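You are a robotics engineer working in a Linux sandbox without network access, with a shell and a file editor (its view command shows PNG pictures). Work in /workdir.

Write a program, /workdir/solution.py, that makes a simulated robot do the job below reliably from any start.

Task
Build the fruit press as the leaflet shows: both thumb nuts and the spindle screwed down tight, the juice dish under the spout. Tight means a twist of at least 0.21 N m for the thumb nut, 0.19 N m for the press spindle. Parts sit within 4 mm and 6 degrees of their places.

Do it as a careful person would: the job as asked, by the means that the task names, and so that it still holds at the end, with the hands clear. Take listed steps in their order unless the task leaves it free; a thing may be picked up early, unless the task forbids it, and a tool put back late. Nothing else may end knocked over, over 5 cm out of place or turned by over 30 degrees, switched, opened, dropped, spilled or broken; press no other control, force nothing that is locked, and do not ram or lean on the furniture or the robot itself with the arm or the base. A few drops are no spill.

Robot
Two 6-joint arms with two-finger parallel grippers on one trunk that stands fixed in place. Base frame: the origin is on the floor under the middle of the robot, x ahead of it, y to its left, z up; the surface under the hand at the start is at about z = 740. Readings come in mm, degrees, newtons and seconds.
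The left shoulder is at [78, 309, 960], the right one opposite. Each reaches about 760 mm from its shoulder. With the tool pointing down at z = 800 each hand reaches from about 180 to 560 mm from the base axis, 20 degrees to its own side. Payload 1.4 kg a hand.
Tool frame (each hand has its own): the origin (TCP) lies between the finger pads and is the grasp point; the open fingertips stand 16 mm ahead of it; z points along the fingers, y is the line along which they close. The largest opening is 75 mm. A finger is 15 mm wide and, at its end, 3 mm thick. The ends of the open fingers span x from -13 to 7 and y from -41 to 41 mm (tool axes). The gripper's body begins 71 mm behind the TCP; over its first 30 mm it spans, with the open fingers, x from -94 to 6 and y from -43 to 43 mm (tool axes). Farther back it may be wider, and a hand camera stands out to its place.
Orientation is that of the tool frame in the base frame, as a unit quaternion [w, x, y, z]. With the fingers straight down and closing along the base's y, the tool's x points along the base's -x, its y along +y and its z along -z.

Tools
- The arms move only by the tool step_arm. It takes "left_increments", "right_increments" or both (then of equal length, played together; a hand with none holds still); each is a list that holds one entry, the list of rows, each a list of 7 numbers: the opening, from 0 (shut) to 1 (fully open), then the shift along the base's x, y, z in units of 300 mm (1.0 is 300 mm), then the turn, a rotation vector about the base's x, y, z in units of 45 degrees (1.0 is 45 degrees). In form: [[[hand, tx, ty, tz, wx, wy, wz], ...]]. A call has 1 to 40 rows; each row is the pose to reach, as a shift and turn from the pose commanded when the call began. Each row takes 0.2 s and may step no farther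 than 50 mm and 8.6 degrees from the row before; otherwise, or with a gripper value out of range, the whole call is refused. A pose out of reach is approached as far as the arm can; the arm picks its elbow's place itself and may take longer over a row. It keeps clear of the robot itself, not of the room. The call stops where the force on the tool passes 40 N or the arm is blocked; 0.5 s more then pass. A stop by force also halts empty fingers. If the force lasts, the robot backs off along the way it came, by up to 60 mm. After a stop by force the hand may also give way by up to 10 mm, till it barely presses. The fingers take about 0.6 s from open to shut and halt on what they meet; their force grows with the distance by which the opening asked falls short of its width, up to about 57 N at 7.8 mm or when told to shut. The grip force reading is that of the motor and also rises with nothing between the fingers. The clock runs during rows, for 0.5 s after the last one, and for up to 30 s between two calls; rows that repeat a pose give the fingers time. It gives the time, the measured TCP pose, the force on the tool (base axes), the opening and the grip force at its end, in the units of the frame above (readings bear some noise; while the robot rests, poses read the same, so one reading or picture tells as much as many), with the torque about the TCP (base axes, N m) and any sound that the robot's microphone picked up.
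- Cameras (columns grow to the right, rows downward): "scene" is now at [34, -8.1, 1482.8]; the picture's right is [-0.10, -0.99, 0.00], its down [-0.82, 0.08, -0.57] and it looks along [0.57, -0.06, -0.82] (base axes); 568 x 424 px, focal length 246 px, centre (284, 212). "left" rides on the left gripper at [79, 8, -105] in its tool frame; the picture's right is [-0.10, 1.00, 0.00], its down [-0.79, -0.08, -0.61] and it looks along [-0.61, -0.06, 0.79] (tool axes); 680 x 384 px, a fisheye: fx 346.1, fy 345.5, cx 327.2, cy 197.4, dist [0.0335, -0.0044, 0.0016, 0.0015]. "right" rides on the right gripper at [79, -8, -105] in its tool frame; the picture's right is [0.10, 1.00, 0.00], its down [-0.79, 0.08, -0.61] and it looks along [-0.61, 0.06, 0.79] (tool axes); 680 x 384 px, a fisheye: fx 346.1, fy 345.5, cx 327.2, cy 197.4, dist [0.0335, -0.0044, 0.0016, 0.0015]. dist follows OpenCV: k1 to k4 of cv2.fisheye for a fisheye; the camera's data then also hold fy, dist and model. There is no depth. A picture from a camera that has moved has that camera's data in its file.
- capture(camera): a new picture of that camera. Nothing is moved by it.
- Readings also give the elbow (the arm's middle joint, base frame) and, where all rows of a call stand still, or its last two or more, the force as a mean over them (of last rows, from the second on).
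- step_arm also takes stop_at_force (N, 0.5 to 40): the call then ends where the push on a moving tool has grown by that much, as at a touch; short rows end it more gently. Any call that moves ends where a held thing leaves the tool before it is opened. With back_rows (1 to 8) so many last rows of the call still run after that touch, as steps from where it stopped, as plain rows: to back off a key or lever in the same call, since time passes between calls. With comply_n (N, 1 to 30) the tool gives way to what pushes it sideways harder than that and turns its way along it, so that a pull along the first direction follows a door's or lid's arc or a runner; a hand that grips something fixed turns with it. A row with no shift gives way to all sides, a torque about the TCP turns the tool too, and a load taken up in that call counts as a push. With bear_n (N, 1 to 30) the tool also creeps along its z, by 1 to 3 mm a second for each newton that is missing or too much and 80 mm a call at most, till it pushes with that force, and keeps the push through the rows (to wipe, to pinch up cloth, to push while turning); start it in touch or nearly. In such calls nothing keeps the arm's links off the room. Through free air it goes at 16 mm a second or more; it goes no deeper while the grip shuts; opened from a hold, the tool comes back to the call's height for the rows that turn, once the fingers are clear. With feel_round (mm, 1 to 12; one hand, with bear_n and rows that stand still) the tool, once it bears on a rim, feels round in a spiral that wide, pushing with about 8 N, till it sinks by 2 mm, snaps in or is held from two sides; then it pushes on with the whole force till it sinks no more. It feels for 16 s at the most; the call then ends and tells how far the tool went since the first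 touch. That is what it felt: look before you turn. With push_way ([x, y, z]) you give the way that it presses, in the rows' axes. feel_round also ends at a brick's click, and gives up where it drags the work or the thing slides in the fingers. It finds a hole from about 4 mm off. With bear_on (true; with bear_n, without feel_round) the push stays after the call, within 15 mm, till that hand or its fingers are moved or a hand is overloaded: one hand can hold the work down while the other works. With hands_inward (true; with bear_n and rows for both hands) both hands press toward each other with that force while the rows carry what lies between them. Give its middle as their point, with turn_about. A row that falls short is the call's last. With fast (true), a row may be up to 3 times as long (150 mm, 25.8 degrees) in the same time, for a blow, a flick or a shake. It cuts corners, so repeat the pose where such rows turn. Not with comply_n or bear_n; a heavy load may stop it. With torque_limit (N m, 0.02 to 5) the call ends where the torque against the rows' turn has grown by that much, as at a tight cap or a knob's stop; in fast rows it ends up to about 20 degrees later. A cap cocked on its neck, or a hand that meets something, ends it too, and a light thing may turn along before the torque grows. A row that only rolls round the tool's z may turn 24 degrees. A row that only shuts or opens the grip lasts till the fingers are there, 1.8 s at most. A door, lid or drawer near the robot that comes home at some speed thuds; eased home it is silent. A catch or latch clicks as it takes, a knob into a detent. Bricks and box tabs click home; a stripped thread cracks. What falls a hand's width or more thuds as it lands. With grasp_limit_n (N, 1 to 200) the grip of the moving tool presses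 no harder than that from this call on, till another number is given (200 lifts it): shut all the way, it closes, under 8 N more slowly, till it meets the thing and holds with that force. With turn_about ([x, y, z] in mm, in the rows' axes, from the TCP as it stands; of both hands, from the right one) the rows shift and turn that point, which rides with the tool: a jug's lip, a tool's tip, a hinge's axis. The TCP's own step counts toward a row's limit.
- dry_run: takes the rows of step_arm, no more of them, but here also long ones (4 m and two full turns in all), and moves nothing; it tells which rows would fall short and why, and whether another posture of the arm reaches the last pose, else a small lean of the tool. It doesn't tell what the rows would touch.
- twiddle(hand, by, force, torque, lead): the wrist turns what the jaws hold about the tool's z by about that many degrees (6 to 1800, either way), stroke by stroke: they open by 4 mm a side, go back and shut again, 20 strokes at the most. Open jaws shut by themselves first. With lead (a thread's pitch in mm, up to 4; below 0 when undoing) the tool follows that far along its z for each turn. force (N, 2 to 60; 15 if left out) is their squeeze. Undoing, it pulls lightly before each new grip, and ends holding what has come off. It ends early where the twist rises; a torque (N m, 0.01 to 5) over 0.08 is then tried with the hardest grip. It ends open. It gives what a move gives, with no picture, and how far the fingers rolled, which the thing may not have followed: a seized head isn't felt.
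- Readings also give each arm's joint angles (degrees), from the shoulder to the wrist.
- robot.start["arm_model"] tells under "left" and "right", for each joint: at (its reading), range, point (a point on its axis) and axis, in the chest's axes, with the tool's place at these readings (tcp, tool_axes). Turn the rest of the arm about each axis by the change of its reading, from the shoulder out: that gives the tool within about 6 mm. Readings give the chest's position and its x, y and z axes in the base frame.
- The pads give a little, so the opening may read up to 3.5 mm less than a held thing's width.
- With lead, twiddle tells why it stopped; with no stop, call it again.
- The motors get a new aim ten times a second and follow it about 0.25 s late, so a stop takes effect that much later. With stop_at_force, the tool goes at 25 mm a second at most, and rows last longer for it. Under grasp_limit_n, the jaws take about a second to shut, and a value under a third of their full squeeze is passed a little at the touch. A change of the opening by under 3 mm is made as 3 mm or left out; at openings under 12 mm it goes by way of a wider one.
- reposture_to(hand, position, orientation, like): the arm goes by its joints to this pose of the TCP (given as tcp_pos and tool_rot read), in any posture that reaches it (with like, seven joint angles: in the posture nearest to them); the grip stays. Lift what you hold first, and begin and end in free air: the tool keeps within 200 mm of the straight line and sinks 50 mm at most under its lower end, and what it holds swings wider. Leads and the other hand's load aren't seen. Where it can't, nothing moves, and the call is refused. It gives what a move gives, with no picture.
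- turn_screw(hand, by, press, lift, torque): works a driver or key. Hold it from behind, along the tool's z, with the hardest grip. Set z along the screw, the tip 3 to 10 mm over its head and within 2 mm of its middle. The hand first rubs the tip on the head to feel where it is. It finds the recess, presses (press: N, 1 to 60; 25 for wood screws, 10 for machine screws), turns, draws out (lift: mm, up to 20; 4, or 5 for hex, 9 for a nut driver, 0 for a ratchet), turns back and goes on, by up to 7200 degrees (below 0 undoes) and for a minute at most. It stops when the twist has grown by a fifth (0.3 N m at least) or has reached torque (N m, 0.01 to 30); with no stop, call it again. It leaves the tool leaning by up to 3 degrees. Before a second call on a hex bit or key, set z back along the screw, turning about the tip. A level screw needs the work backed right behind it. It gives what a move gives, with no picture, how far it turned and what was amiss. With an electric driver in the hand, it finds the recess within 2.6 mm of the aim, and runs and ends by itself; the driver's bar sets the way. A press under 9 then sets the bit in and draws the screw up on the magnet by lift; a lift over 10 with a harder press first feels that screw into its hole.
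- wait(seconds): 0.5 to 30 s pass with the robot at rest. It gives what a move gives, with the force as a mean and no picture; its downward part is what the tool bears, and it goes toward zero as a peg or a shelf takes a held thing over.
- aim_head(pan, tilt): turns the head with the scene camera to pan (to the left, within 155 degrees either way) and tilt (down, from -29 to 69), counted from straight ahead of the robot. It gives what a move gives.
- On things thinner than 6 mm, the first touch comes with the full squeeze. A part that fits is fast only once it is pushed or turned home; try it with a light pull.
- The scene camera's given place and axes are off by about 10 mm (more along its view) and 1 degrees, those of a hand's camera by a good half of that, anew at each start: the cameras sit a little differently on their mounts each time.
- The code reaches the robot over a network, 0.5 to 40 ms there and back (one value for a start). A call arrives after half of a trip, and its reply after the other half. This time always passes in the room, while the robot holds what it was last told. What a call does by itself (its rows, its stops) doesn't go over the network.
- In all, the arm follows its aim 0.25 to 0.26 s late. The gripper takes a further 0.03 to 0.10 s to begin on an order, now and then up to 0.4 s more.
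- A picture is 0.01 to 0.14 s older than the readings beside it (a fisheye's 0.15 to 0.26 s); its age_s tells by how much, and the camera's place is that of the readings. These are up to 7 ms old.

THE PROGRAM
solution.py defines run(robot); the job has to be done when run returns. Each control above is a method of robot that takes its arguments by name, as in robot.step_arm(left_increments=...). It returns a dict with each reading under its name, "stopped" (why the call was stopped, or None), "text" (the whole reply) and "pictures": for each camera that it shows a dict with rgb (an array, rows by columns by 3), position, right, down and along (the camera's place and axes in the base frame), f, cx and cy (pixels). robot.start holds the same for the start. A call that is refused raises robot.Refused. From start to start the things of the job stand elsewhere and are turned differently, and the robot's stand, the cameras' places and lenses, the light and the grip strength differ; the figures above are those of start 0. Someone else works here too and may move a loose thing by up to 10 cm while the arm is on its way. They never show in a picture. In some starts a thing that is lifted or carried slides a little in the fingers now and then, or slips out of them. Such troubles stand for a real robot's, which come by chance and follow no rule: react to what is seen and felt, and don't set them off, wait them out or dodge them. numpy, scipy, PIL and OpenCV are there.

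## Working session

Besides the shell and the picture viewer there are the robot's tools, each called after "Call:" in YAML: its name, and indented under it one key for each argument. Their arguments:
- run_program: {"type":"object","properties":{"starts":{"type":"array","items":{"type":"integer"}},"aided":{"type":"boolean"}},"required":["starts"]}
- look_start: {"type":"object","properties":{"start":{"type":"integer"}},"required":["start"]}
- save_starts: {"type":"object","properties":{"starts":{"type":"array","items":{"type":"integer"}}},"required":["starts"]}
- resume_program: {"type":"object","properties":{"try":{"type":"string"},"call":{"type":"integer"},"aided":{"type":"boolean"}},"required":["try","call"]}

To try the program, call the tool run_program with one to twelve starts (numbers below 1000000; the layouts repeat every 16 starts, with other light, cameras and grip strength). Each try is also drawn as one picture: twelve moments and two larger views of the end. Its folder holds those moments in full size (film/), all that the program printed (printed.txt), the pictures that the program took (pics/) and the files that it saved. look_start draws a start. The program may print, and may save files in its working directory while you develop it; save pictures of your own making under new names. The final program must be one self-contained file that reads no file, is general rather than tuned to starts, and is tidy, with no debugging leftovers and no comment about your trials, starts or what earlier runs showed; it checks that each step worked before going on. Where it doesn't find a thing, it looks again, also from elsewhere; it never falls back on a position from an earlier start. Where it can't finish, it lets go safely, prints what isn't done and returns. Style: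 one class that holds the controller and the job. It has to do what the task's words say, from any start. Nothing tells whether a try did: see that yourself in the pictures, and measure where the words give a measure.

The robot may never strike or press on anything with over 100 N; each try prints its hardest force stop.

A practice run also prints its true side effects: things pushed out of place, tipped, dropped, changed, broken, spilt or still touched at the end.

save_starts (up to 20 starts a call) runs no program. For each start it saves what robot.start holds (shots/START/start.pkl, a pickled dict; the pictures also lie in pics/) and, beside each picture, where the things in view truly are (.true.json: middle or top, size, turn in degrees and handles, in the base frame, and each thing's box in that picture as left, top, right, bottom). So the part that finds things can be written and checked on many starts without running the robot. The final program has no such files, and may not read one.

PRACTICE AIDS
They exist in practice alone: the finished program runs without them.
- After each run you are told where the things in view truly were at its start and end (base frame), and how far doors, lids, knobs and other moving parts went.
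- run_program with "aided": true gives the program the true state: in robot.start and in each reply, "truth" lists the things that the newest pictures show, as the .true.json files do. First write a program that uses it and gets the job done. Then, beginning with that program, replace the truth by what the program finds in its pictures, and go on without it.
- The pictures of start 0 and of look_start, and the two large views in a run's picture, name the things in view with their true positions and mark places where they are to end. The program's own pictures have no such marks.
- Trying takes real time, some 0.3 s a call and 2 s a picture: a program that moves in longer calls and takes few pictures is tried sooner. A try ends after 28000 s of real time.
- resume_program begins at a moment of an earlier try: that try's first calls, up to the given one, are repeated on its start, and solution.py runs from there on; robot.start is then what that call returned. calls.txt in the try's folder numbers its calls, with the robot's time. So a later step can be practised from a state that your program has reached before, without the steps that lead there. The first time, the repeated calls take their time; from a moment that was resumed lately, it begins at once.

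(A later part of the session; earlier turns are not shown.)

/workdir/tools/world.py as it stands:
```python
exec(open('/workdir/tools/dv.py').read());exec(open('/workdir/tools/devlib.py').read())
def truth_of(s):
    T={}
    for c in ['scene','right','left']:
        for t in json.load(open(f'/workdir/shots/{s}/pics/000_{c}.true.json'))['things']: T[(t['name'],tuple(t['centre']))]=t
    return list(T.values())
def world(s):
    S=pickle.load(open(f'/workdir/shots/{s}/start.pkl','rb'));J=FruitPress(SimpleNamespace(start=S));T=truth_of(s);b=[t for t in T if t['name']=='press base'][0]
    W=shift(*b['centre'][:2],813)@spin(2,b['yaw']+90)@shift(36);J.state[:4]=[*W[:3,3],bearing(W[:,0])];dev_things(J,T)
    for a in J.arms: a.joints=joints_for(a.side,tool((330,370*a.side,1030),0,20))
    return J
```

```bash
cd /workdir; cat src/c_vision.py
```

```text
# ---------------------------------------------------------------------------
# Shapes: edge samples for matching, convex solids for hiding and for clearance
# ---------------------------------------------------------------------------
ANY, GREEN, BRIGHT, ORANGE, YELLOW, DARK, GREY, WOOD = range(8)
CUES = np.array([[0, 0, 0], [-1.6, 1.6, 0], [.33, .34, .33], [1.2, .2, -1.1], [.3, .7, -1.1],
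                 [-.33, -.34, -.33], [-1.5, 0, 1.9], [1.6, -1.9, 0]], np.float32)


def samples(points, tangents, inward, face_a, face_b, cue, crease):
    """Rows of point, tangent, side where the cue is high, two face normals, cue, crease."""
    count = len(points)
    parts = [np.broadcast_to(p, (count, 3)) for p in (points, tangents, inward, face_a, face_b)]
    return np.hstack(parts + [np.full((count, 1), cue), np.full((count, 1), crease)])


def line(a, b, inward, face_a, face_b, cue, crease=1, gap=5.0):
    a, b = np.asarray(a, float), np.asarray(b, float)
    count = max(1, int(round(np.linalg.norm(b - a) / gap)))
    along = (np.arange(count)[:, None] + 0.5) / count
    return samples(a + along * (b - a), unit(b - a), inward, face_a, face_b, cue, crease)


def circle(centre, radius, cue, count=24, face=UP, inside=True):
    """A level circle on a face, with the cue high inside or outside it."""
    out = np.array([flat(360 * (k + 0.5) / count) for k in range(count)])
    return shape([samples(centre + radius * out, np.cross(UP, out), -out if inside else out, face, face, cue, 1)])


def shape(edges=(), solids=()):
    return SimpleNamespace(edges=np.vstack([np.zeros((0, 17)), *edges]), solids=list(solids))


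def solid(corners, cue=ANY):
    """The planes of the corners' hull, and of its bounding box, which keeps the distance from sharp edges true."""
    ways = np.vstack([np.eye(3), -np.eye(3)])
    bounds = np.column_stack([ways, -(np.asarray(corners) @ ways.T).max(axis=0)])
    return np.unique(np.vstack([ConvexHull(corners).equations, bounds]).round(6) + 0.0, axis=0), cue


def join(*shapes):
    return shape([s.edges for s in shapes], [x for s in shapes for x in s.solids])


def placed(thing, t):
    edges = thing.edges.copy()
    edges[:, :15] = (edges[:, :15].reshape(-1, 3) @ t[:3, :3].T).reshape(-1, 15)
    edges[:, :3] += t[:3, 3]
    return shape([edges], [(planes @ inverse(t), cue) for planes, cue in thing.solids])


def prism(outline, low, high, cue, creases=False, gap=5.0, taper=1.0):
    """An upright convex prism; with creases the edges inside its outline count as well."""
    outline = np.asarray(outline, float)
    foot = np.column_stack([outline * taper, np.full(len(outline), float(low))])
    head = np.column_stack([outline, np.full(len(outline), float(high))])
    walls = unit(np.cross(np.roll(head, -1, 0) - head, head - foot))
    edges = []
    for k, wall in enumerate(walls):
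        if cue is not None:
            edges += [line(head[k], head[k + 1 - len(head)], -wall - UP, wall, UP, cue, 0, gap),
                      line(foot[k], foot[k + 1 - len(foot)], UP - wall, wall, -UP, cue, 0, gap),
                      line(foot[k], head[k], -wall - walls[k - 1], wall, walls[k - 1], cue, 0, gap)]
        if creases:
            edges += [line(head[k], head[k + 1 - len(head)], -wall, wall, UP, cue, 1, 2 * gap),
                      line(foot[k], head[k], wall, wall, walls[k - 1], cue, 1, 2 * gap)]
    return shape(edges, [solid(np.vstack([foot, head]), ANY if cue is None else cue)])


def rectangle(x0, x1, y0, y1):
    return np.array([(x0, y0), (x1, y0), (x1, y1), (x0, y1)], float)


def outline_of(corners, height):
    """The two ends of each side of a level polygon, and the way inward from it."""
    corners = np.column_stack([corners, np.full(len(corners), float(height))])
    return [(a, b, unit(np.cross(UP, b - a))) for a, b in zip(corners, np.roll(corners, -1, 0))]


def box(x0, x1, y0, y1, low, high, cue, **options):
    return prism(rectangle(x0, x1, y0, y1), low, high, cue, **options)


def polygon(radius, sides):
    return radius * np.array([flat(360 * (k + 0.5) / sides)[:2] for k in range(sides)])


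def cylinder(radius, low, high, cue, at=(0, 0), sides=24, **options):
    outline = polygon(radius * 2 / (1 + np.cos(np.pi / sides)), sides)
    return placed(prism(outline, low, high, cue, **options), shift(*at))


def stacked(solids):
    planes = np.vstack([p for p, _ in solids]).astype(np.float32)
    return planes, np.cumsum([0] + [len(p) for p, _ in solids[:-1]])


def crossings(solids, eye, points, grow):
    """Where the rays from eye (0) to points (1) enter and leave each solid."""
    planes, starts = stacked(solids)
    slope = (points - eye).astype(np.float32) @ planes[:, :3].T
    slope[np.abs(slope) < 1e-6] = 1e-6
    at = (grow - planes[:, :3] @ eye - planes[:, 3]).astype(np.float32) / slope
    enter = np.maximum.reduceat(np.where(slope < 0, at, -np.inf), starts, axis=1)
    leave = np.minimum.reduceat(np.where(slope > 0, at, np.inf), starts, axis=1)
    return enter, leave


def hidden(solids, balls, eye, points):
    """Which points the solids or the balls hide from the eye."""
    way, centres = points - eye, balls[:, :3] - eye
    length = np.linalg.norm(way, axis=1, keepdims=True)
    along = way / length @ centres.T
    nearest = np.clip(along, 0, length)
    squares = (centres ** 2).sum(axis=1) - 2 * along * nearest + nearest ** 2
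    result = (squares < (balls[:, 3] + 1.0) ** 2).any(axis=1)
    if solids and len(points):
        enter, leave = crossings(solids, eye, points, 1.0)
        result |= ((enter < leave) & (enter < 1) & (leave > 0)).any(axis=1)
    return result


def gaps(stack, balls):
    """The distance of each ball from the nearest of the stacked solids."""
    planes, starts = stack
    heights = balls[:, :3].astype(np.float32) @ planes[:, :3].T + planes[:, 3]
    return np.maximum.reduceat(heights, starts, axis=1).min(axis=1) - balls[:, 3]


# ---------------------------------------------------------------------------
# Pictures: projection and the fitting of shapes to edges
# ---------------------------------------------------------------------------
def make_view(picture, place):
    rgb = np.asarray(picture["rgb"], np.float32)
    lens = [picture["f"], picture.get("fy", picture["f"]), picture["cx"], picture["cy"]]
    return SimpleNamespace(rgb=rgb, soft=cv2.GaussianBlur(rgb, (0, 0), 0.7), place=place,
                           lens=np.array(lens, float), dist=picture.get("dist"), slopes={},
                           cover=np.zeros((0, 4)))


def project(view, points):
    local = (points - view.place[:3, 3]) @ view.place[:3, :3]
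    if view.dist is None:
        scale = 1 / np.maximum(local[..., 2], 1e-3)
    else:
        radius = np.hypot(local[..., 0], local[..., 1]) + 1e-9
        angle = np.arctan2(radius, local[..., 2])
        scale = angle * np.polyval([*view.dist[::-1], 1], np.minimum(angle, 1.4) ** 2) / radius
    return local[..., :2] * scale[..., None] * view.lens[:2] + view.lens[2:]


def rays(view, pixels):
    plane = (np.asarray(pixels, float) - view.lens[2:]) / view.lens[:2]
    radius = np.linalg.norm(plane, axis=-1, keepdims=True) + 1e-9
    angle = np.arctan(radius)
    if view.dist is not None:
        for _ in range(5):
            angle = radius / np.polyval([*view.dist[::-1], 1], angle ** 2)
    local = np.concatenate([plane / radius * np.sin(angle), np.cos(angle)], axis=-1)
    return local @ view.place[:3, :3].T


def on_level(view, pixels, height):
    """The points at that height which the pixels show."""
    way, eye = rays(view, pixels), view.place[:3, 3]
    return eye + way * (height - eye[2]) / np.minimum(way[..., 2:], -0.02)


def in_picture(view, pixels, margin=4):
    size = np.array(view.rgb.shape[1::-1])
    return ((pixels > margin) & (pixels < size - 1 - margin)).all(axis=-1)


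def pick(image, pixels):
    grid = np.asarray(pixels, np.float32).reshape(len(pixels), -1, 2)
    values = cv2.remap(image, grid, None, cv2.INTER_LINEAR, borderMode=cv2.BORDER_REPLICATE)
    return values.reshape(*pixels.shape[:-1], *image.shape[2:])


def visible_edges(view, thing, t, others=()):
    """Indices of the edge samples of a thing at pose t that the view shows."""
    eye = apply(inverse(t), view.place[:3, 3])
    edges = thing.edges
    towards = unit(eye - edges[:, :3])
    front_a = (towards * edges[:, 9:12]).sum(1) > 0
    front_b = (towards * edges[:, 12:15]).sum(1) > 0
    index = np.flatnonzero(np.where(edges[:, 16] > 0, front_a & front_b, front_a ^ front_b))
    index = index[np.abs((towards[index] * edges[index, 3:6]).sum(1)) < 0.97]
    index = index[in_picture(view, project(view, apply(t, edges[index, :3])))]
    if thing.solids and len(index):
        inward = edges[index, 6:9]
        inward = unit(inward - towards[index] * (inward * towards[index]).sum(1, keepdims=True))
        near = edges[index, :3] + towards[index] * 2.5 - inward * 0.8 * (edges[index, 16:] == 0)
        enter, leave = crossings(thing.solids, eye, near, -0.4)
        hit, cues = enter < leave, np.array([cue for _, cue in thing.solids])
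        alike = (cues == edges[index, 15:16]) & (cues != ANY) & (edges[index, 16:] == 0)
        index = index[~(hit & ((enter < 1) | alike)).any(axis=1)]
    points = apply(t, edges[index, :3] + towards[index] * 3)
    return index[~hidden(others, view.cover, view.place[:3, 3], points)]


def edge_frames(view, edges, t):
    """Pixels of edge samples, and their normals pointing to where the cue is high."""
    here = project(view, apply(t, edges[:, :3]))
    along = unit(project(view, apply(t, edges[:, :3] + 0.2 * edges[:, 3:6])) - here)
    across = along[:, ::-1] * [1, -1]
    inward = project(view, apply(t, edges[:, :3] + 0.2 * edges[:, 6:9])) - here
    return here, across * np.where((across * inward).sum(1) < 0, -1, 1)[:, None]


def contrast(slope, inside, level, cues):
    """How strongly colour slopes answer their cues; 0.5 is a clear edge.

    Wood takes so many shades that any edge counts which has its hue on the inside.
    """
    cues = cues.astype(int)[:, None]
    value, size = np.einsum("nkc,nc->nk", slope, CUES[cues[:, 0]]), np.sqrt((slope ** 2).mean(axis=2)) * 0.8
    value = np.where(cues == ANY, size, value)
    if (cues == ORANGE).any():
        hue = (inside[..., 0] - inside[..., 2]) / (np.abs(inside.mean(axis=2)) + 15)
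        value = np.where(cues == ORANGE, size * np.clip((hue - 0.25) / 0.15, 0, 1), value)
    value = np.maximum(value, 0) / (level + 25.0)
    return value / (value + 0.03)


def edge_peaks(view, pixels, normals, cues, reach):
    """Offsets and strengths of the edges that cross each normal."""
    steps = np.arange(-reach - 2, reach + 5, dtype=np.float32)
    grid = pixels[:, None] + steps[:, None] * normals[:, None]
    beside = normals[:, None, ::-1] * [1.3, -1.3]
    profile = sum(pick(view.soft, grid + k * beside) for k in (-1, 0, 1)) / 3
    level = profile.mean(axis=(1, 2))[:, None]
    strength = contrast((profile[:, 2:-2] - profile[:, :-4]) / 2, profile[:, 4:], level, cues)
    raw = strength / (1 - strength)
    left, middle, right = raw[:, :-2], raw[:, 1:-1], raw[:, 2:]
    peak = (middle > left) & (middle >= right) & (strength[:, 1:-1] > 0.2)
    fine = 0.5 * (left - right) / np.minimum(left + right - 2 * middle, -1e-9)
    return steps[2:-4] + np.where(peak, fine, 0), np.where(peak, strength[:, 1:-1], 0)


def pixel_rates(view, points, origin):
    """Pixel motion of points for each of the six entries of a step about origin."""
    here = project(view, points)
    rates = np.stack([(project(view, points + 0.05 * e) - here) / 0.05 for e in np.eye(3)], axis=2)
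    turning = np.radians(np.cross(np.eye(3)[None], (points - origin)[:, None]))
    return np.concatenate([rates, np.einsum("nij,nkj->nik", rates, turning)], axis=2)


def match_edges(view, thing, t, others, reach):
    index = visible_edges(view, thing, t, others)
    if len(index) < 3:
        return None
    edges = thing.edges[index]
    pixels, normals = edge_frames(view, edges, t)
    places, strengths = edge_peaks(view, pixels, normals, edges[:, 15], reach)
    rates = np.einsum("ni,nij->nj", normals, pixel_rates(view, apply(t, edges[:, :3]), t[:3, 3]))
    return SimpleNamespace(view=view, index=index, pixels=pixels, normals=normals, places=places,
                           strengths=strengths, rates=rates)


def nearest_peaks(match, expected, width):
    miss = match.places - expected[:, None]
    merit = match.strengths ** 2 / (1 + (miss / width) ** 2) ** 2
    best = np.arange(len(miss)), merit.argmax(axis=1)
    return miss[best], merit[best], match.strengths[best]


def fit(views, thing, start, spread, others=(), reach=6, prior=None):
    """Move a thing's pose until its edges lie on those in the views.

    spread is the covariance of the pose around prior (start, if left out). The result has
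    the pose, its covariance, and the share and the count of edge samples that were found.
    """
    prior = start if prior is None else prior
    stiffness = np.linalg.inv(spread)
    t, result = start, SimpleNamespace(pose=start, spread=spread, share=0.0, count=0, matches=[])
    for widths in ((reach * .7, reach * .5, reach * .35, reach * .25), (2, 1.5, 1.2, 1), (1, .9, .9)):
        matches = [match_edges(v, thing, t, others, int(np.ceil(widths[0] / .7)) + 1) for v in views]
        matches = [m for m in matches if m]
        if not matches:
            break
        step, pull = np.zeros(6), offset(t, prior)
        for width in widths:
            normal, push, found = stiffness.copy(), stiffness @ (pull - step), []
            for m in matches:
                miss, merit, strength = nearest_peaks(m, m.rates @ step, max(width, 0.9))
                weight = merit * 3 / (1 + len(miss) / 60)
                normal += m.rates.T @ (m.rates * weight[:, None])
                push += m.rates.T @ (miss * weight)
                found.append((np.abs(miss) < 1.2) & (strength > 0.3))
            step += np.linalg.solve(normal, push)
        t, found = nudge(t, step), np.concatenate(found)
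        result = SimpleNamespace(pose=t, spread=np.linalg.inv(normal), share=found.mean(),
                                 count=int(found.sum()), matches=matches)
    return result


def gradients(view, blur):
    """Colour slopes along columns and rows, and the colour, after blurring."""
    if blur not in view.slopes:
        smooth = cv2.GaussianBlur(view.rgb, (0, 0), blur)
        view.slopes[blur] = (*(cv2.Sobel(smooth, -1, 1 - k, k) * blur / 6.5 for k in (0, 1)), smooth)
    return view.slopes[blur]


def search(view, thing, start, steps, others=(), gap=1.7, most=160):
    """How well the thing's edges are found after each of the steps from start, gap pixels apart."""
    index = visible_edges(view, thing, start, others)
    if len(index) < 6:
        return np.zeros(len(steps))
    edges = thing.edges[index[np.linspace(0, len(index) - 1, min(most, len(index))).astype(int)]]
    _, normals = edge_frames(view, edges, start)
    arms = edges[:, :3] @ start[:3, :3].T
    turns = Rotation.from_rotvec(steps[:, 3:], degrees=True).as_matrix()
    grid = project(view, ((arms @ turns.transpose(0, 2, 1)).transpose(1, 0, 2) + start[:3, 3] + steps[:, :3]))
    across, down, smooth = gradients(view, max(1.3, round(0.45 * gap)))
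    slope = pick(across, grid) * normals[:, :1, None] + pick(down, grid) * normals[:, 1:, None]
    colour = pick(smooth, grid)
    merit = contrast(slope, colour + slope, colour.mean(axis=2), edges[:, 15])
    return np.where(in_picture(view, grid, 1), merit, 0.15).mean(axis=0)


def locate(views, thing, start, spread, others=(), tries=3):
    """As fit, but first search the whole range that spread allows, from coarse to fine."""
    best, centre, scope = None, start, spread
    for _ in range(3):
        match = next(filter(None, (match_edges(v, thing, centre, others, 1) for v in views)), None)
        if match is None:
            return best or fit(views, thing, start, spread, others)
        root = np.linalg.cholesky(scope)
        _, sizes, ways = np.linalg.svd(match.rates @ root / np.sqrt(len(match.rates)), full_matrices=False)
        gap = 1.7
        while np.prod(2 * np.floor(2.8 * sizes / gap) + 1) > 12000:
            gap *= 1.1
        ticks = [np.arange(-n, n + 1) * gap / max(s, 1e-6) for s, n in zip(sizes, np.floor(2.8 * sizes / gap))]
        draws = np.array(list(itertools.product(*ticks)))
        draws = draws[np.linalg.norm(draws, axis=1) < 3.2]
        steps = draws @ ways @ root.T
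        merit = np.mean([search(v, thing, centre, steps, others, gap) for v in views], axis=0)
        merit -= 0.002 * (draws ** 2).sum(axis=1)
        for _ in range(tries * (1 + (gap > 2.5))):
            if merit.max() > -1:
                top = merit.argmax()
                result = fit(views, thing, nudge(centre, steps[top]), spread, others, 3 + gap, start)
                best = result if best is None or result.share > best.share else best
                merit[np.linalg.norm((draws - draws[top]) * sizes, axis=1) < 1.8 * gap] = -2
        if gap < 2.2:
            break
        root = root @ ways.T * np.minimum(1, 0.55 * gap / np.maximum(sizes, 1e-6))
        centre, scope = best.pose, root @ root.T
    return best


def evidence(found):
    """How much a fit speaks for the thing's being there."""
    return (found.share - 0.2) * np.sqrt(found.count)


def given_place(picture):
    axes = np.column_stack([picture["right"], picture["down"], picture["along"]])
    return pose(picture["position"], Rotation.from_matrix(axes).as_matrix())


# ---------------------------------------------------------------------------
# The table from above: where to start fitting
# ---------------------------------------------------------------------------
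CELL = 3.0
GRID = np.stack(np.meshgrid(np.arange(120, 780, CELL), np.arange(-750, 750, CELL), indexing="ij"), axis=-1)
IN_REACH = np.linalg.norm(np.abs(GRID) - (60, 300), axis=2) < 650


def clear_pixels(view, solids, height):
    """A picture that is 1 where neither the robot nor the solids hide the level at that height."""
    rows, columns = view.rgb.shape[:2]
    pixels = np.stack(np.meshgrid(np.arange(2, columns, 5), np.arange(2, rows, 5)), axis=-1)
    lines = np.array_split(on_level(view, pixels.reshape(-1, 2), height), 8)
    clear = ~np.concatenate([hidden(solids, view.cover * (1, 1, 1, 1.2), view.place[:3, 3], p) for p in lines])
    return cv2.erode(cv2.resize(np.float32(clear.reshape(pixels.shape[:2])), (columns, rows)), np.ones((5, 5)))


def tint_map(tint):
    """A measure of colour: tint holds the weights for the logarithms of red, green and blue."""
    return lambda colours: np.log(colours + 8) @ tint


def plainness(colours):
    """A measure that falls where colours change from cell to cell."""
    slope = np.sqrt(sum(cv2.Sobel(np.log(colours + 8), -1, k, 1 - k) ** 2 for k in (0, 1)).mean(axis=2))
    return -slope / (slope + 0.5)


def top_view(views, masks, heights, measure):
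    """A measure of the colours in each cell, and whether the cell is seen."""
    points, (total, weight) = np.dstack([GRID, heights]), np.zeros((2, *GRID.shape[:2]))
    for view, mask in zip(views, masks):
        pixels, way = project(view, points), points - view.place[:3, 3]
        distance = np.linalg.norm(way, axis=2)
        seen = in_picture(view, pixels) & (pick(mask, pixels) > 0.9) & (way[..., 2] < -0.4 * distance)
        if seen.any():
            value = measure(pick(view.soft, pixels))
            total += seen * (value - np.median(value[seen])) / distance ** 3
            weight += seen / distance ** 3
    return np.float32(total / (weight + 1e-20)), np.float32(weight > 0)


def section(thing, t, height):
    """The ways to the cells round the origin, and how far they are outside a thing's cut at that height."""
    reach = CELL * (np.linalg.norm(apply(t, thing.edges[:, :3])[:, :2], axis=1).max() // CELL + 6)
    ways = np.stack(np.meshgrid(*[np.arange(-reach, reach + 1, CELL)] * 2, indexing="ij"), axis=-1)
    balls = np.insert(ways.reshape(-1, 2), [2, 2], [height, 0], axis=1)
    outside = (gaps(stacked(placed(thing, t).solids), balls) > 0).reshape(ways.shape[:2])
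    return ways, CELL * np.subtract(*(cv2.distanceTransform(np.uint8(p), cv2.DIST_L2, 3) for p in (outside, ~outside)))


def spots(value, seen, thing, lie, count, bands):
    """The merits and the places on the floor at which a thing stands out most from a ring round it.

    bands tells how far from its outline the inside ends, and where the ring begins and ends.
    """
    def mean(part):
        kernel = np.float32(part / part.sum())
        share = cv2.filter2D(seen, -1, kernel, borderType=cv2.BORDER_CONSTANT)
        return cv2.filter2D(value, -1, kernel, borderType=cv2.BORDER_CONSTANT) / np.where(share > 0.2, share, np.nan), share

    size = np.linalg.norm(apply(lie.pose, thing.edges[:, :3])[:, :2], axis=1).max()
    best, yaws = np.zeros((2, *value.shape))
    for yaw in np.arange(0, lie.span, min(np.degrees(7 / size), 20)):
        ways, gap = section(thing, spin(2, yaw) @ lie.pose, lie.level)
        inside, share = mean((gap < bands[0]) & (gap > -16))
        ring = (gap > bands[1]) & (gap < bands[2])
        sides, shares = zip(*(mean(ring & (unit(ways) @ flat(yaw + turn)[:2] > 0.7)) for turn in range(0, 360, 90)))
        contrasts = np.nan_to_num(inside - sides, nan=0.05)
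        merit = share * (np.mean(contrasts * shares, axis=0) + 2 * contrasts.min(axis=0)) / 3 * IN_REACH
        best, yaws = np.maximum(best, merit), np.where(merit > best, yaw, yaws)
    found = []
    for _ in range(count):
        top = np.unravel_index(best.argmax(), best.shape)
        found.append((best[top], shift(*GRID[top]) @ spin(2, yaws[top])))
        best[np.linalg.norm(GRID - GRID[top], axis=2) < np.clip(0.7 * size, 22, 150)] = 0
    return found
```

```bash
cd /workdir; sed -n 1,150p src/d_parts.py; grep -h "^leaflet" runs/04[23]_start*/out.txt | awk '{print $2}' | sort -n | tr '\n' ' '
```

```text
# ---------------------------------------------------------------------------
# The things. The press has its origin in the middle of the slotted block's top, with x
# pointing away from the spout. The spindle has it in the middle of its knob, every other
# part in the middle of its underside.
# ---------------------------------------------------------------------------
BLOCK_HEIGHT = 813.0
TABLE, BOARD = -73.0, -57.8
POST_Y, SHOULDER, BEAM_TOP, STUD_TOP, CAP_TOP = 105.0, 91.8, 107.8, 119.7, 89.0
SLOT_RADIUS, SLOT_DEPTH = 50.0, 13.5
TIGHT = 0.26  # N m
TRAY_FLOOR, POCKET_DEPTH = 5.0, 17.0
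SPINDLE_LENGTH = 73.0


def finger_shape(opening):
    edges, face = [], unit((0.5, 0, -1))
    for side in (-1, 1):
        for a, b, inward, gap in (((-55, 2.8, -40), (-14.3, 0.1, 5), (0, 1, 0), 3),
                                  ((6.9, 3.0, 15.8), (6.9, 7.8, -11.2), (0, -1, 0), 2.3),
                                  ((6.9, 7.8, -11.2), (7, 21.6, -45), (0, -1, 0), 3),
                                  ((6.9, 0.1, 15.8), (6.9, 2.2, 15.8), (0, 0, -1), 0.7)):
            a, b = (np.add([a, b], (0, opening / 2, 0)) * (1, side, 1))
            edges.append(line(a, b, np.multiply(inward, (1, side, 1)), face, face, DARK, 1, gap))
    return shape(edges)


def board_shape():
    board = rectangle(-144.55, 72.97, -123.6, 123.6)
    return join(prism(board, TABLE, BOARD, None),
                shape([line(a, b, inward, -inward, UP, WOOD, 0, 15) for a, b, inward in outline_of(board, BOARD)]))


def frame_shape():
    slot = [line((59.25, -16, 0), (59.25, 16, 0), (-1, 0, 0), UP, UP, BRIGHT, 1, 6.4)]
    for a, b, inward in outline_of(rectangle(45.31, 54.65, -11.49, 11.49), 0):
        slot += [line(a - 0.77 * UP, b - 0.77 * UP, inward, inward + UP, UP, DARK, 1, 5.5),
                 line(a - 0.77 * inward, b - 0.77 * inward, inward, -inward - UP, UP, DARK, 1, 5.5)]
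    gutter = circle(-5.5 * UP, 67.9, DARK, 60)
    gutter.edges = gutter.edges[np.r_[0:28, 32:60]]
    parts = [placed(shape(slot), spin(2, 36 * k)) for k in range(10)]
    parts += [gutter, cylinder(71.44, -18.36, -5.5, GREEN, sides=48, gap=20),
              prism(polygon(62.3, 10), -5.5, -0.8, None), cylinder(50.3, BOARD, -18.36, GREEN, gap=7),
              box(-10.7, 10.7, -117, 117, BOARD, -45, GREEN, gap=6.3),
              box(-87.36, -65, -8.6, 8.6, -19.4, -9.56, GREEN, gap=9)]
    for y in (-POST_Y, POST_Y):
        parts += [cylinder(6.8, -45, SHOULDER, ANY, (0, y), sides=16, gap=8),
                  cylinder(3.5, SHOULDER, STUD_TOP, ANY, (0, y), sides=12)]
    return join(*parts)


def stave_shape(sunk=0):
    return box(-4.3, 4.3, -11.15, 11.15, sunk, 84.6, ORANGE, gap=3.5, creases=True)


def tray_shape():
    edges, walls = [], []
    for a, b, inward in outline_of(rectangle(-153, 153, -139, 139), 11):
        c, d = a + 18 * unit(b - a), b - 18 * unit(b - a)
        edges += [line(c, d, inward, -inward, UP, GREY, 0, 14),
                  line(c + 3 * inward, d + 3 * inward, -inward, UP, UP, BRIGHT, 1, 14)]
        walls.append(solid([p + w * inward - h * UP for p in (a, b) for w in (0, 3.5) for h in (0, 11)]))
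    return join(shape(edges, walls), box(-153, 153, -139, 139, 0, TRAY_FLOOR - 0.1, None))


def leaflet_shape():
    face = (-1, 0, 0)
    edges = [line((0, y, 4), (0, y, 160), (0, -y, 0), face, face, GREY, 1, 8) for y in (-210, 210)]
    edges.append(line((0, -210, 4), (0, 210, 4), UP, face, face, GREY, 1, 10))
    return placed(join(shape(edges), box(-1, 40, -212, 212, 3, 305, None)), spin(1, 30))


def hoop_shape():
    sector = [r * flat(turn)[:2] for r, turn in ((48.5, -10), (63.4, -10), (63.4, 10), (48.5, 10))]
    return join(circle(15 * UP, 60.7, GREY, 48), circle(15 * UP, 48.9, GREY, 48, inside=False),
                *(placed(prism(sector, 0, 14, None), spin(2, turn)) for turn in range(0, 360, 20)))


def plate_shape():
    return join(circle(10 * UP, 43.2, ORANGE, 48), cylinder(43.5, 0, 9.5, None),
                cylinder(14.4, 10, 86, ANY, sides=16, gap=6), circle(89 * UP, 14.3, GREY, 24),
                cylinder(14.3, 86, 88.5, None, sides=16))


def beam_shape():
    parts = [box(-10.1, 10.1, -POST_Y, POST_Y, 0.5, 15.5, GREEN, gap=6)]
    for y, boss, hole in ((-POST_Y, 13.9, 4.25), (0, 17.9, 6.3), (POST_Y, 13.9, 4.25)):
        parts += [cylinder(boss, 0.5, 15.5, GREEN, (0, y), sides=16, gap=7), circle((0, y, 15.6), hole, DARK, 14)]
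    return join(*parts)


def spindle_shape():
    lobe = np.array([r * flat(turn)[:2] for r, turn in ((23, -30), (26.7, -5.5), (26.7, 5.5), (23, 30))])
    bar = np.vstack([lobe, -lobe])
    bar = join(prism(bar, -12, -6, DARK, taper=0.26), prism(bar, -6, 8.5, DARK, gap=4),
               prism(0.83 * bar, 8.5, 12, DARK, taper=1 / 0.83))
    return join(*(placed(bar, spin(2, turn)) for turn in (0, 60, 120)),
                cylinder(5.4, -SPINDLE_LENGTH, -12, ANY, sides=12, gap=3.5))


def pinches(width, points, tilts, heading=0, cost=0.0):
    """Grips as tool poses in a part's frame, each with the width that the fingers meet and a cost."""
    return [(pinch(apply(spin(2, heading), point), heading, tilt), width, cost) for point in points for tilt in tilts]


def lie(t, level, span=1, guesses=1):
    """A way of lying on the floor, with the height of its most telling cut.

    span is the range of turns in which that cut differs; guesses says how many more turns are to be tried.
    """
    return SimpleNamespace(pose=t, level=level, span=span, guesses=guesses)


def kind(name, model, tint=None, lies=(), grips=(), turns=(LEVEL,), spare=20, squeeze=35, wobble=1.4, weight=0.0,
         least=0.55, thread=None):
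    """A kind of thing.

    turns leave it looking the same; spare is how much wider than it the fingers open; wobble is how far
    it may sit askew between the pads; least is the share of its edges that has to be found.
    """
    seatings = ROUND if thread else [turn for turn in turns if turn[2, 2] > 0]
    return SimpleNamespace(name=name, shape=model, sought=model, tint=tint, lies=lies, grips=grips, turns=turns, seatings=seatings,
                           spare=spare, squeeze=squeeze, wobble=wobble, weight=weight, least=least, thread=thread)


FARTHER = (0, 50, 110, 190, 280)
CALIBRATION = ((0, 45, 300), (-35, 35, 260), (35, 60, 240), (0, 65, 230), (25, 35, 260))
SURVEY = ((-190, 110, 360, 10, 25), (-190, 330, 380, 0, 25), (10, 320, 400, 0, 45), (-90, 480, 380, 30, 35))
ROUND = [spin(2, turn) for turn in range(0, 360, 12)]
HALVES = [LEVEL, spin(2, 180)]
FLIP = spin(0, 180)
WARM, COOL = (1, 0, -1), (-1, 0, 1)
POCKETS = [shift(x, y, TRAY_FLOOR) for x in (53, 118) for y in range(-100, 101, 50)]
STANDING = stave_shape(POCKET_DEPTH)
FRAME = frame_shape()
PRESS = join(FRAME, board_shape())
SURROUNDINGS = join(box(0, 1200, -900, 900, -200, TABLE, None), box(-300, 154, -450, 450, -200, 76, None))
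UNSEEN = join(box(-400, 400, -900, 900, -73, 32, None), box(135, 350, -270, 270, -73, 240, None))
LEAFLET = kind("leaflet", leaflet_shape())
TRAY = kind("tray", tray_shape(), COOL, [lie(LEVEL, 3, 180)], least=0.25)
RACK = kind("tray of staves", join(TRAY.shape, *(placed(box(-8, 8, -15, 15, 0, POCKET_DEPTH - 1, None), pocket)
                                                 for pocket in POCKETS)))
CADDY = kind("tray of parts", join(TRAY.shape, cylinder(12, 0, 27, None, (105, -85), sides=8)))
STAVE_GRIPS = [grip for height in (78, 81.5, 85) for width, heading in ((23, 0), (9, 90))
               for grip in pinches(width, [(0, 0, height)], range(-20, 91, 10), heading, 0.45 * (height - 78))]
STAVE_GRIPS += pinches(23, [(-3, 0, 83)], range(0, 91, 10), cost=3)
STAVE_GRIPS += pinches(23, [(-6.8, 0, 74), (-6.3, 0, 42)], range(50, 121, 10), cost=6)
STAVE_GRIPS += pinches(23, [(6.8, 0, 74)], range(-80, -39, 10), cost=6) + pinches(9, [(-3, 0, 42)], (60, 90, 120), 90, 6)
STAVE = kind("stave", stave_shape(), WARM,
             [lie(LEVEL, 50, 180), lie(shift(z=4.3) @ spin(1, 90) @ shift(z=-42.3), 7, 180),
              lie(shift(z=11.2) @ spin(0, 90) @ shift(z=-42.3), 14, 180)],
0.42 0.45 0.49 0.49 0.50 0.52 0.55 0.55 0.55 0.56 0.56 0.58 0.60 0.60 0.61 0.61 0.63 0.63 0.64 0.64 0.64 0.65 0.65 0.67 0.67 0.68 0.68 0.69 0.70 0.70 0.71 0.71 0.71 0.71 0.72 0.72 0.72 0.73 0.73 0.74 0.75 0.75 0.77 0.77 0.77 0.81 0.81 0.81 0.82 0.82 0.84 0.84 0.85 0.86 0.86 0.87 0.87 0.91 
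```

```bash
cd /workdir; for f in runs/04[023]_start*/out.txt; do s=$(echo $f | sed 's/.*start\([0-9]*\).*/\1/'); grep -h "^leaflet" $f | tr -d '[]' | awk -v s=$s '{printf "%d %d %s (%.0f %.0f %.0f)\n", s%16, s, $2,$3,$4,$8}'; done | sort -n | awk '{if($1!=p){printf "\nL%s: ",$1;p=$1}; printf "%s:%s%s %s %s ", $2,$3,$4,$5,$6}'; echo; grep -il leaflet shots/0/*.true.json shots/0/pics/*.true.json 2>/dev/null; cat tools/hs.py
```

```text
32:0.77(-12 2 4) 48:0.71(-13 2 3) 
L1: 33:0.51(-14 -6 -1) 33:0.55(-13 -4 -2) 33:0.55(-9 -1 -1) 33:0.57(-12 -3 -1) 33:0.61(-14 -2 -2) 33:0.62(-12 -2 -2) 33:0.84(-13 -2 -1) 33:0.84(-13 -3 -1) 
L2: 34:0.62(-32 -4 0) 34:0.63(-33 -5 -0) 34:0.65(-33 -4 -0) 34:0.66(-32 -4 0) 34:0.68(-33 -7 0) 34:0.72(-31 -4 -0) 34:0.76(-31 -3 0) 34:0.78(-32 -6 0) 34:0.83(-30 -4 -0) 50:0.56(-33 -6 0) 50:0.77(-31 -2 1) 
L3: 35:0.63(8 5 2) 35:0.72(5 6 2) 51:0.82(6 5 2) 
L4: 36:0.64(12 26 -1) 36:0.64(15 26 0) 36:0.65(17 25 0) 36:0.65(18 24 1) 36:0.71(17 24 1) 36:0.72(18 28 0) 36:0.77(15 26 -0) 
L5: 37:0.56(11 -37 -2) 37:0.57(7 -36 -1) 37:0.62(4 -33 -1) 37:0.62(4 -34 -1) 37:0.62(5 -35 -1) 37:0.68(4 -35 -1) 37:0.72(4 -34 -1) 53:0.61(9 -36 -1) 53:0.70(6 -35 0) 53:0.70(8 -35 -1) 53:0.81(9 -35 -0) 
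L6: 38:0.58(7 -14 2) 38:0.67(6 -14 2) 38:0.72(6 -15 2) 38:0.74(6 -16 2) 38:0.75(6 -15 2) 38:0.85(6 -15 2) 38:0.91(5 -15 1) 
L7: 39:0.49(-9 9 2) 39:0.50(-9 8 3) 39:0.60(-9 9 2) 39:0.67(-10 9 2) 
L8: 40:0.82(-7 -29 -2) 40:0.86(-10 -30 -3) 
L9: 41:0.42(20 16 1) 41:0.52(23 -64 1) 41:0.52(26 -63 1) 41:0.57(21 -65 1) 41:0.57(24 -64 1) 41:0.62(22 -64 1) 41:0.63(26 -65 2) 41:0.64(25 -63 2) 41:0.69(27 -63 1) 41:0.71(24 -63 2) 41:0.71(24 -64 2) 41:0.73(21 -64 1) 41:0.74(24 -64 1) 41:0.75(21 -63 1) 41:0.77(22 -63 1) 41:0.84(24 -63 1) 
L10: 42:0.60(19 7 -1) 42:0.81(20 9 -1) 
L11: 43:0.55(-8 -9 -2) 43:0.61(-9 -9 -2) 43:0.63(-6 -11 -1) 43:0.68(-9 -10 -2) 43:0.73(-6 -10 -1) 43:0.87(-10 -11 -2) 43:0.87(-9 -11 -2) 
L12: 44:0.49(-6 19 2) 44:0.72(-2 23 1) 44:0.77(-3 23 1) 
L13: 45:0.63(-25 -11 3) 45:0.81(-26 -12 4) 
L14: 46:0.91(-13 23 -1) 62:0.86(-13 23 -2) 
L15: 47:0.45(-10 31 0) 47:0.55(-11 28 1) 47:0.68(-11 29 0) 
exec(open('/workdir/tools/world.py').read())
def scene(run,first,n=3,sub=None):
    sub=sub or pickle.load(open(f'/tmp/sub{run}.pkl','rb'));J=world(run%16);s=sub[first];P=s['press'];J.state[:4]=[*P[:3,3],bearing(P[:,0])]
    J.things=[new_thing(KINDS[k],t) for k,t in s['things']];return J,[shot_view(sub[first+k]) for k in range(n)]
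```

```bash
cd /workdir; ls -d src_*; [ -d src_bak6 ] || cp -r src src_bak6; diff -rq src src_bak6; cat tools/ed.py; grep -h "torque" runs/043_start43/out.txt | cut -c1-140 | head -8; grep -h "torque" runs/043_start41/out.txt | cut -c1-140 | head -3
```

```text
src_bak1
src_bak2
src_bak3
src_bak4
src_bak5
def sub(p,a,b,n=1):
    s=open(p).read();assert s.count(a)>=1,(p,a);open(p,'w').write(s.replace(a,b) if n==0 else s.replace(a,b,n))
def between(p,a,b,new):
    s=open(p).read();i=s.index(a);j=s.index(b,i) if b else len(s);open(p,'w').write(s[:i]+new+s[j:])
A,B,C,D,E,F,H,G,Jb=['/workdir/src/'+x+'.py' for x in 'a_geom b_arm c_vision d_parts e_robot f_find f_hands g_screws h_job'.split()]
   [630 step_arm stopped=stopped in row 4 (right hand): the torque grew by the amount asked; the commanded pose is now the measured one] sto
   [658 step_arm stopped=stopped in row 4 (right hand): the torque grew by the amount asked; the commanded pose is now the measured one] sto
   [686 step_arm stopped=stopped in row 4 (right hand): the torque grew by the amount asked; the commanded pose is now the measured one] sto
   [825 step_arm stopped=stopped in row 4 (left hand): the torque grew by the amount asked; the commanded pose is now the measured one] stop
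   [853 step_arm stopped=stopped in row 5 (left hand): the torque grew by the amount asked; the commanded pose is now the measured one] stop
   [881 step_arm stopped=stopped in row 4 (left hand): the torque grew by the amount asked; the commanded pose is now the measured one] stop
   [1002 step_arm stopped=stopped in row 11 (right hand): the torque grew by the amount asked; the commanded pose is now the measured one] s
   [654 step_arm stopped=stopped in row 15 (right hand): the torque grew by the amount asked; the commanded pose is now the measured one] st
   [774 step_arm stopped=stopped in row 15 (left hand): the torque grew by the amount asked; the commanded pose is now the measured one] sto
   [915 step_arm stopped=stopped in row 10 (right hand): the torque grew by the amount asked; the commanded pose is now the measured one] st
```

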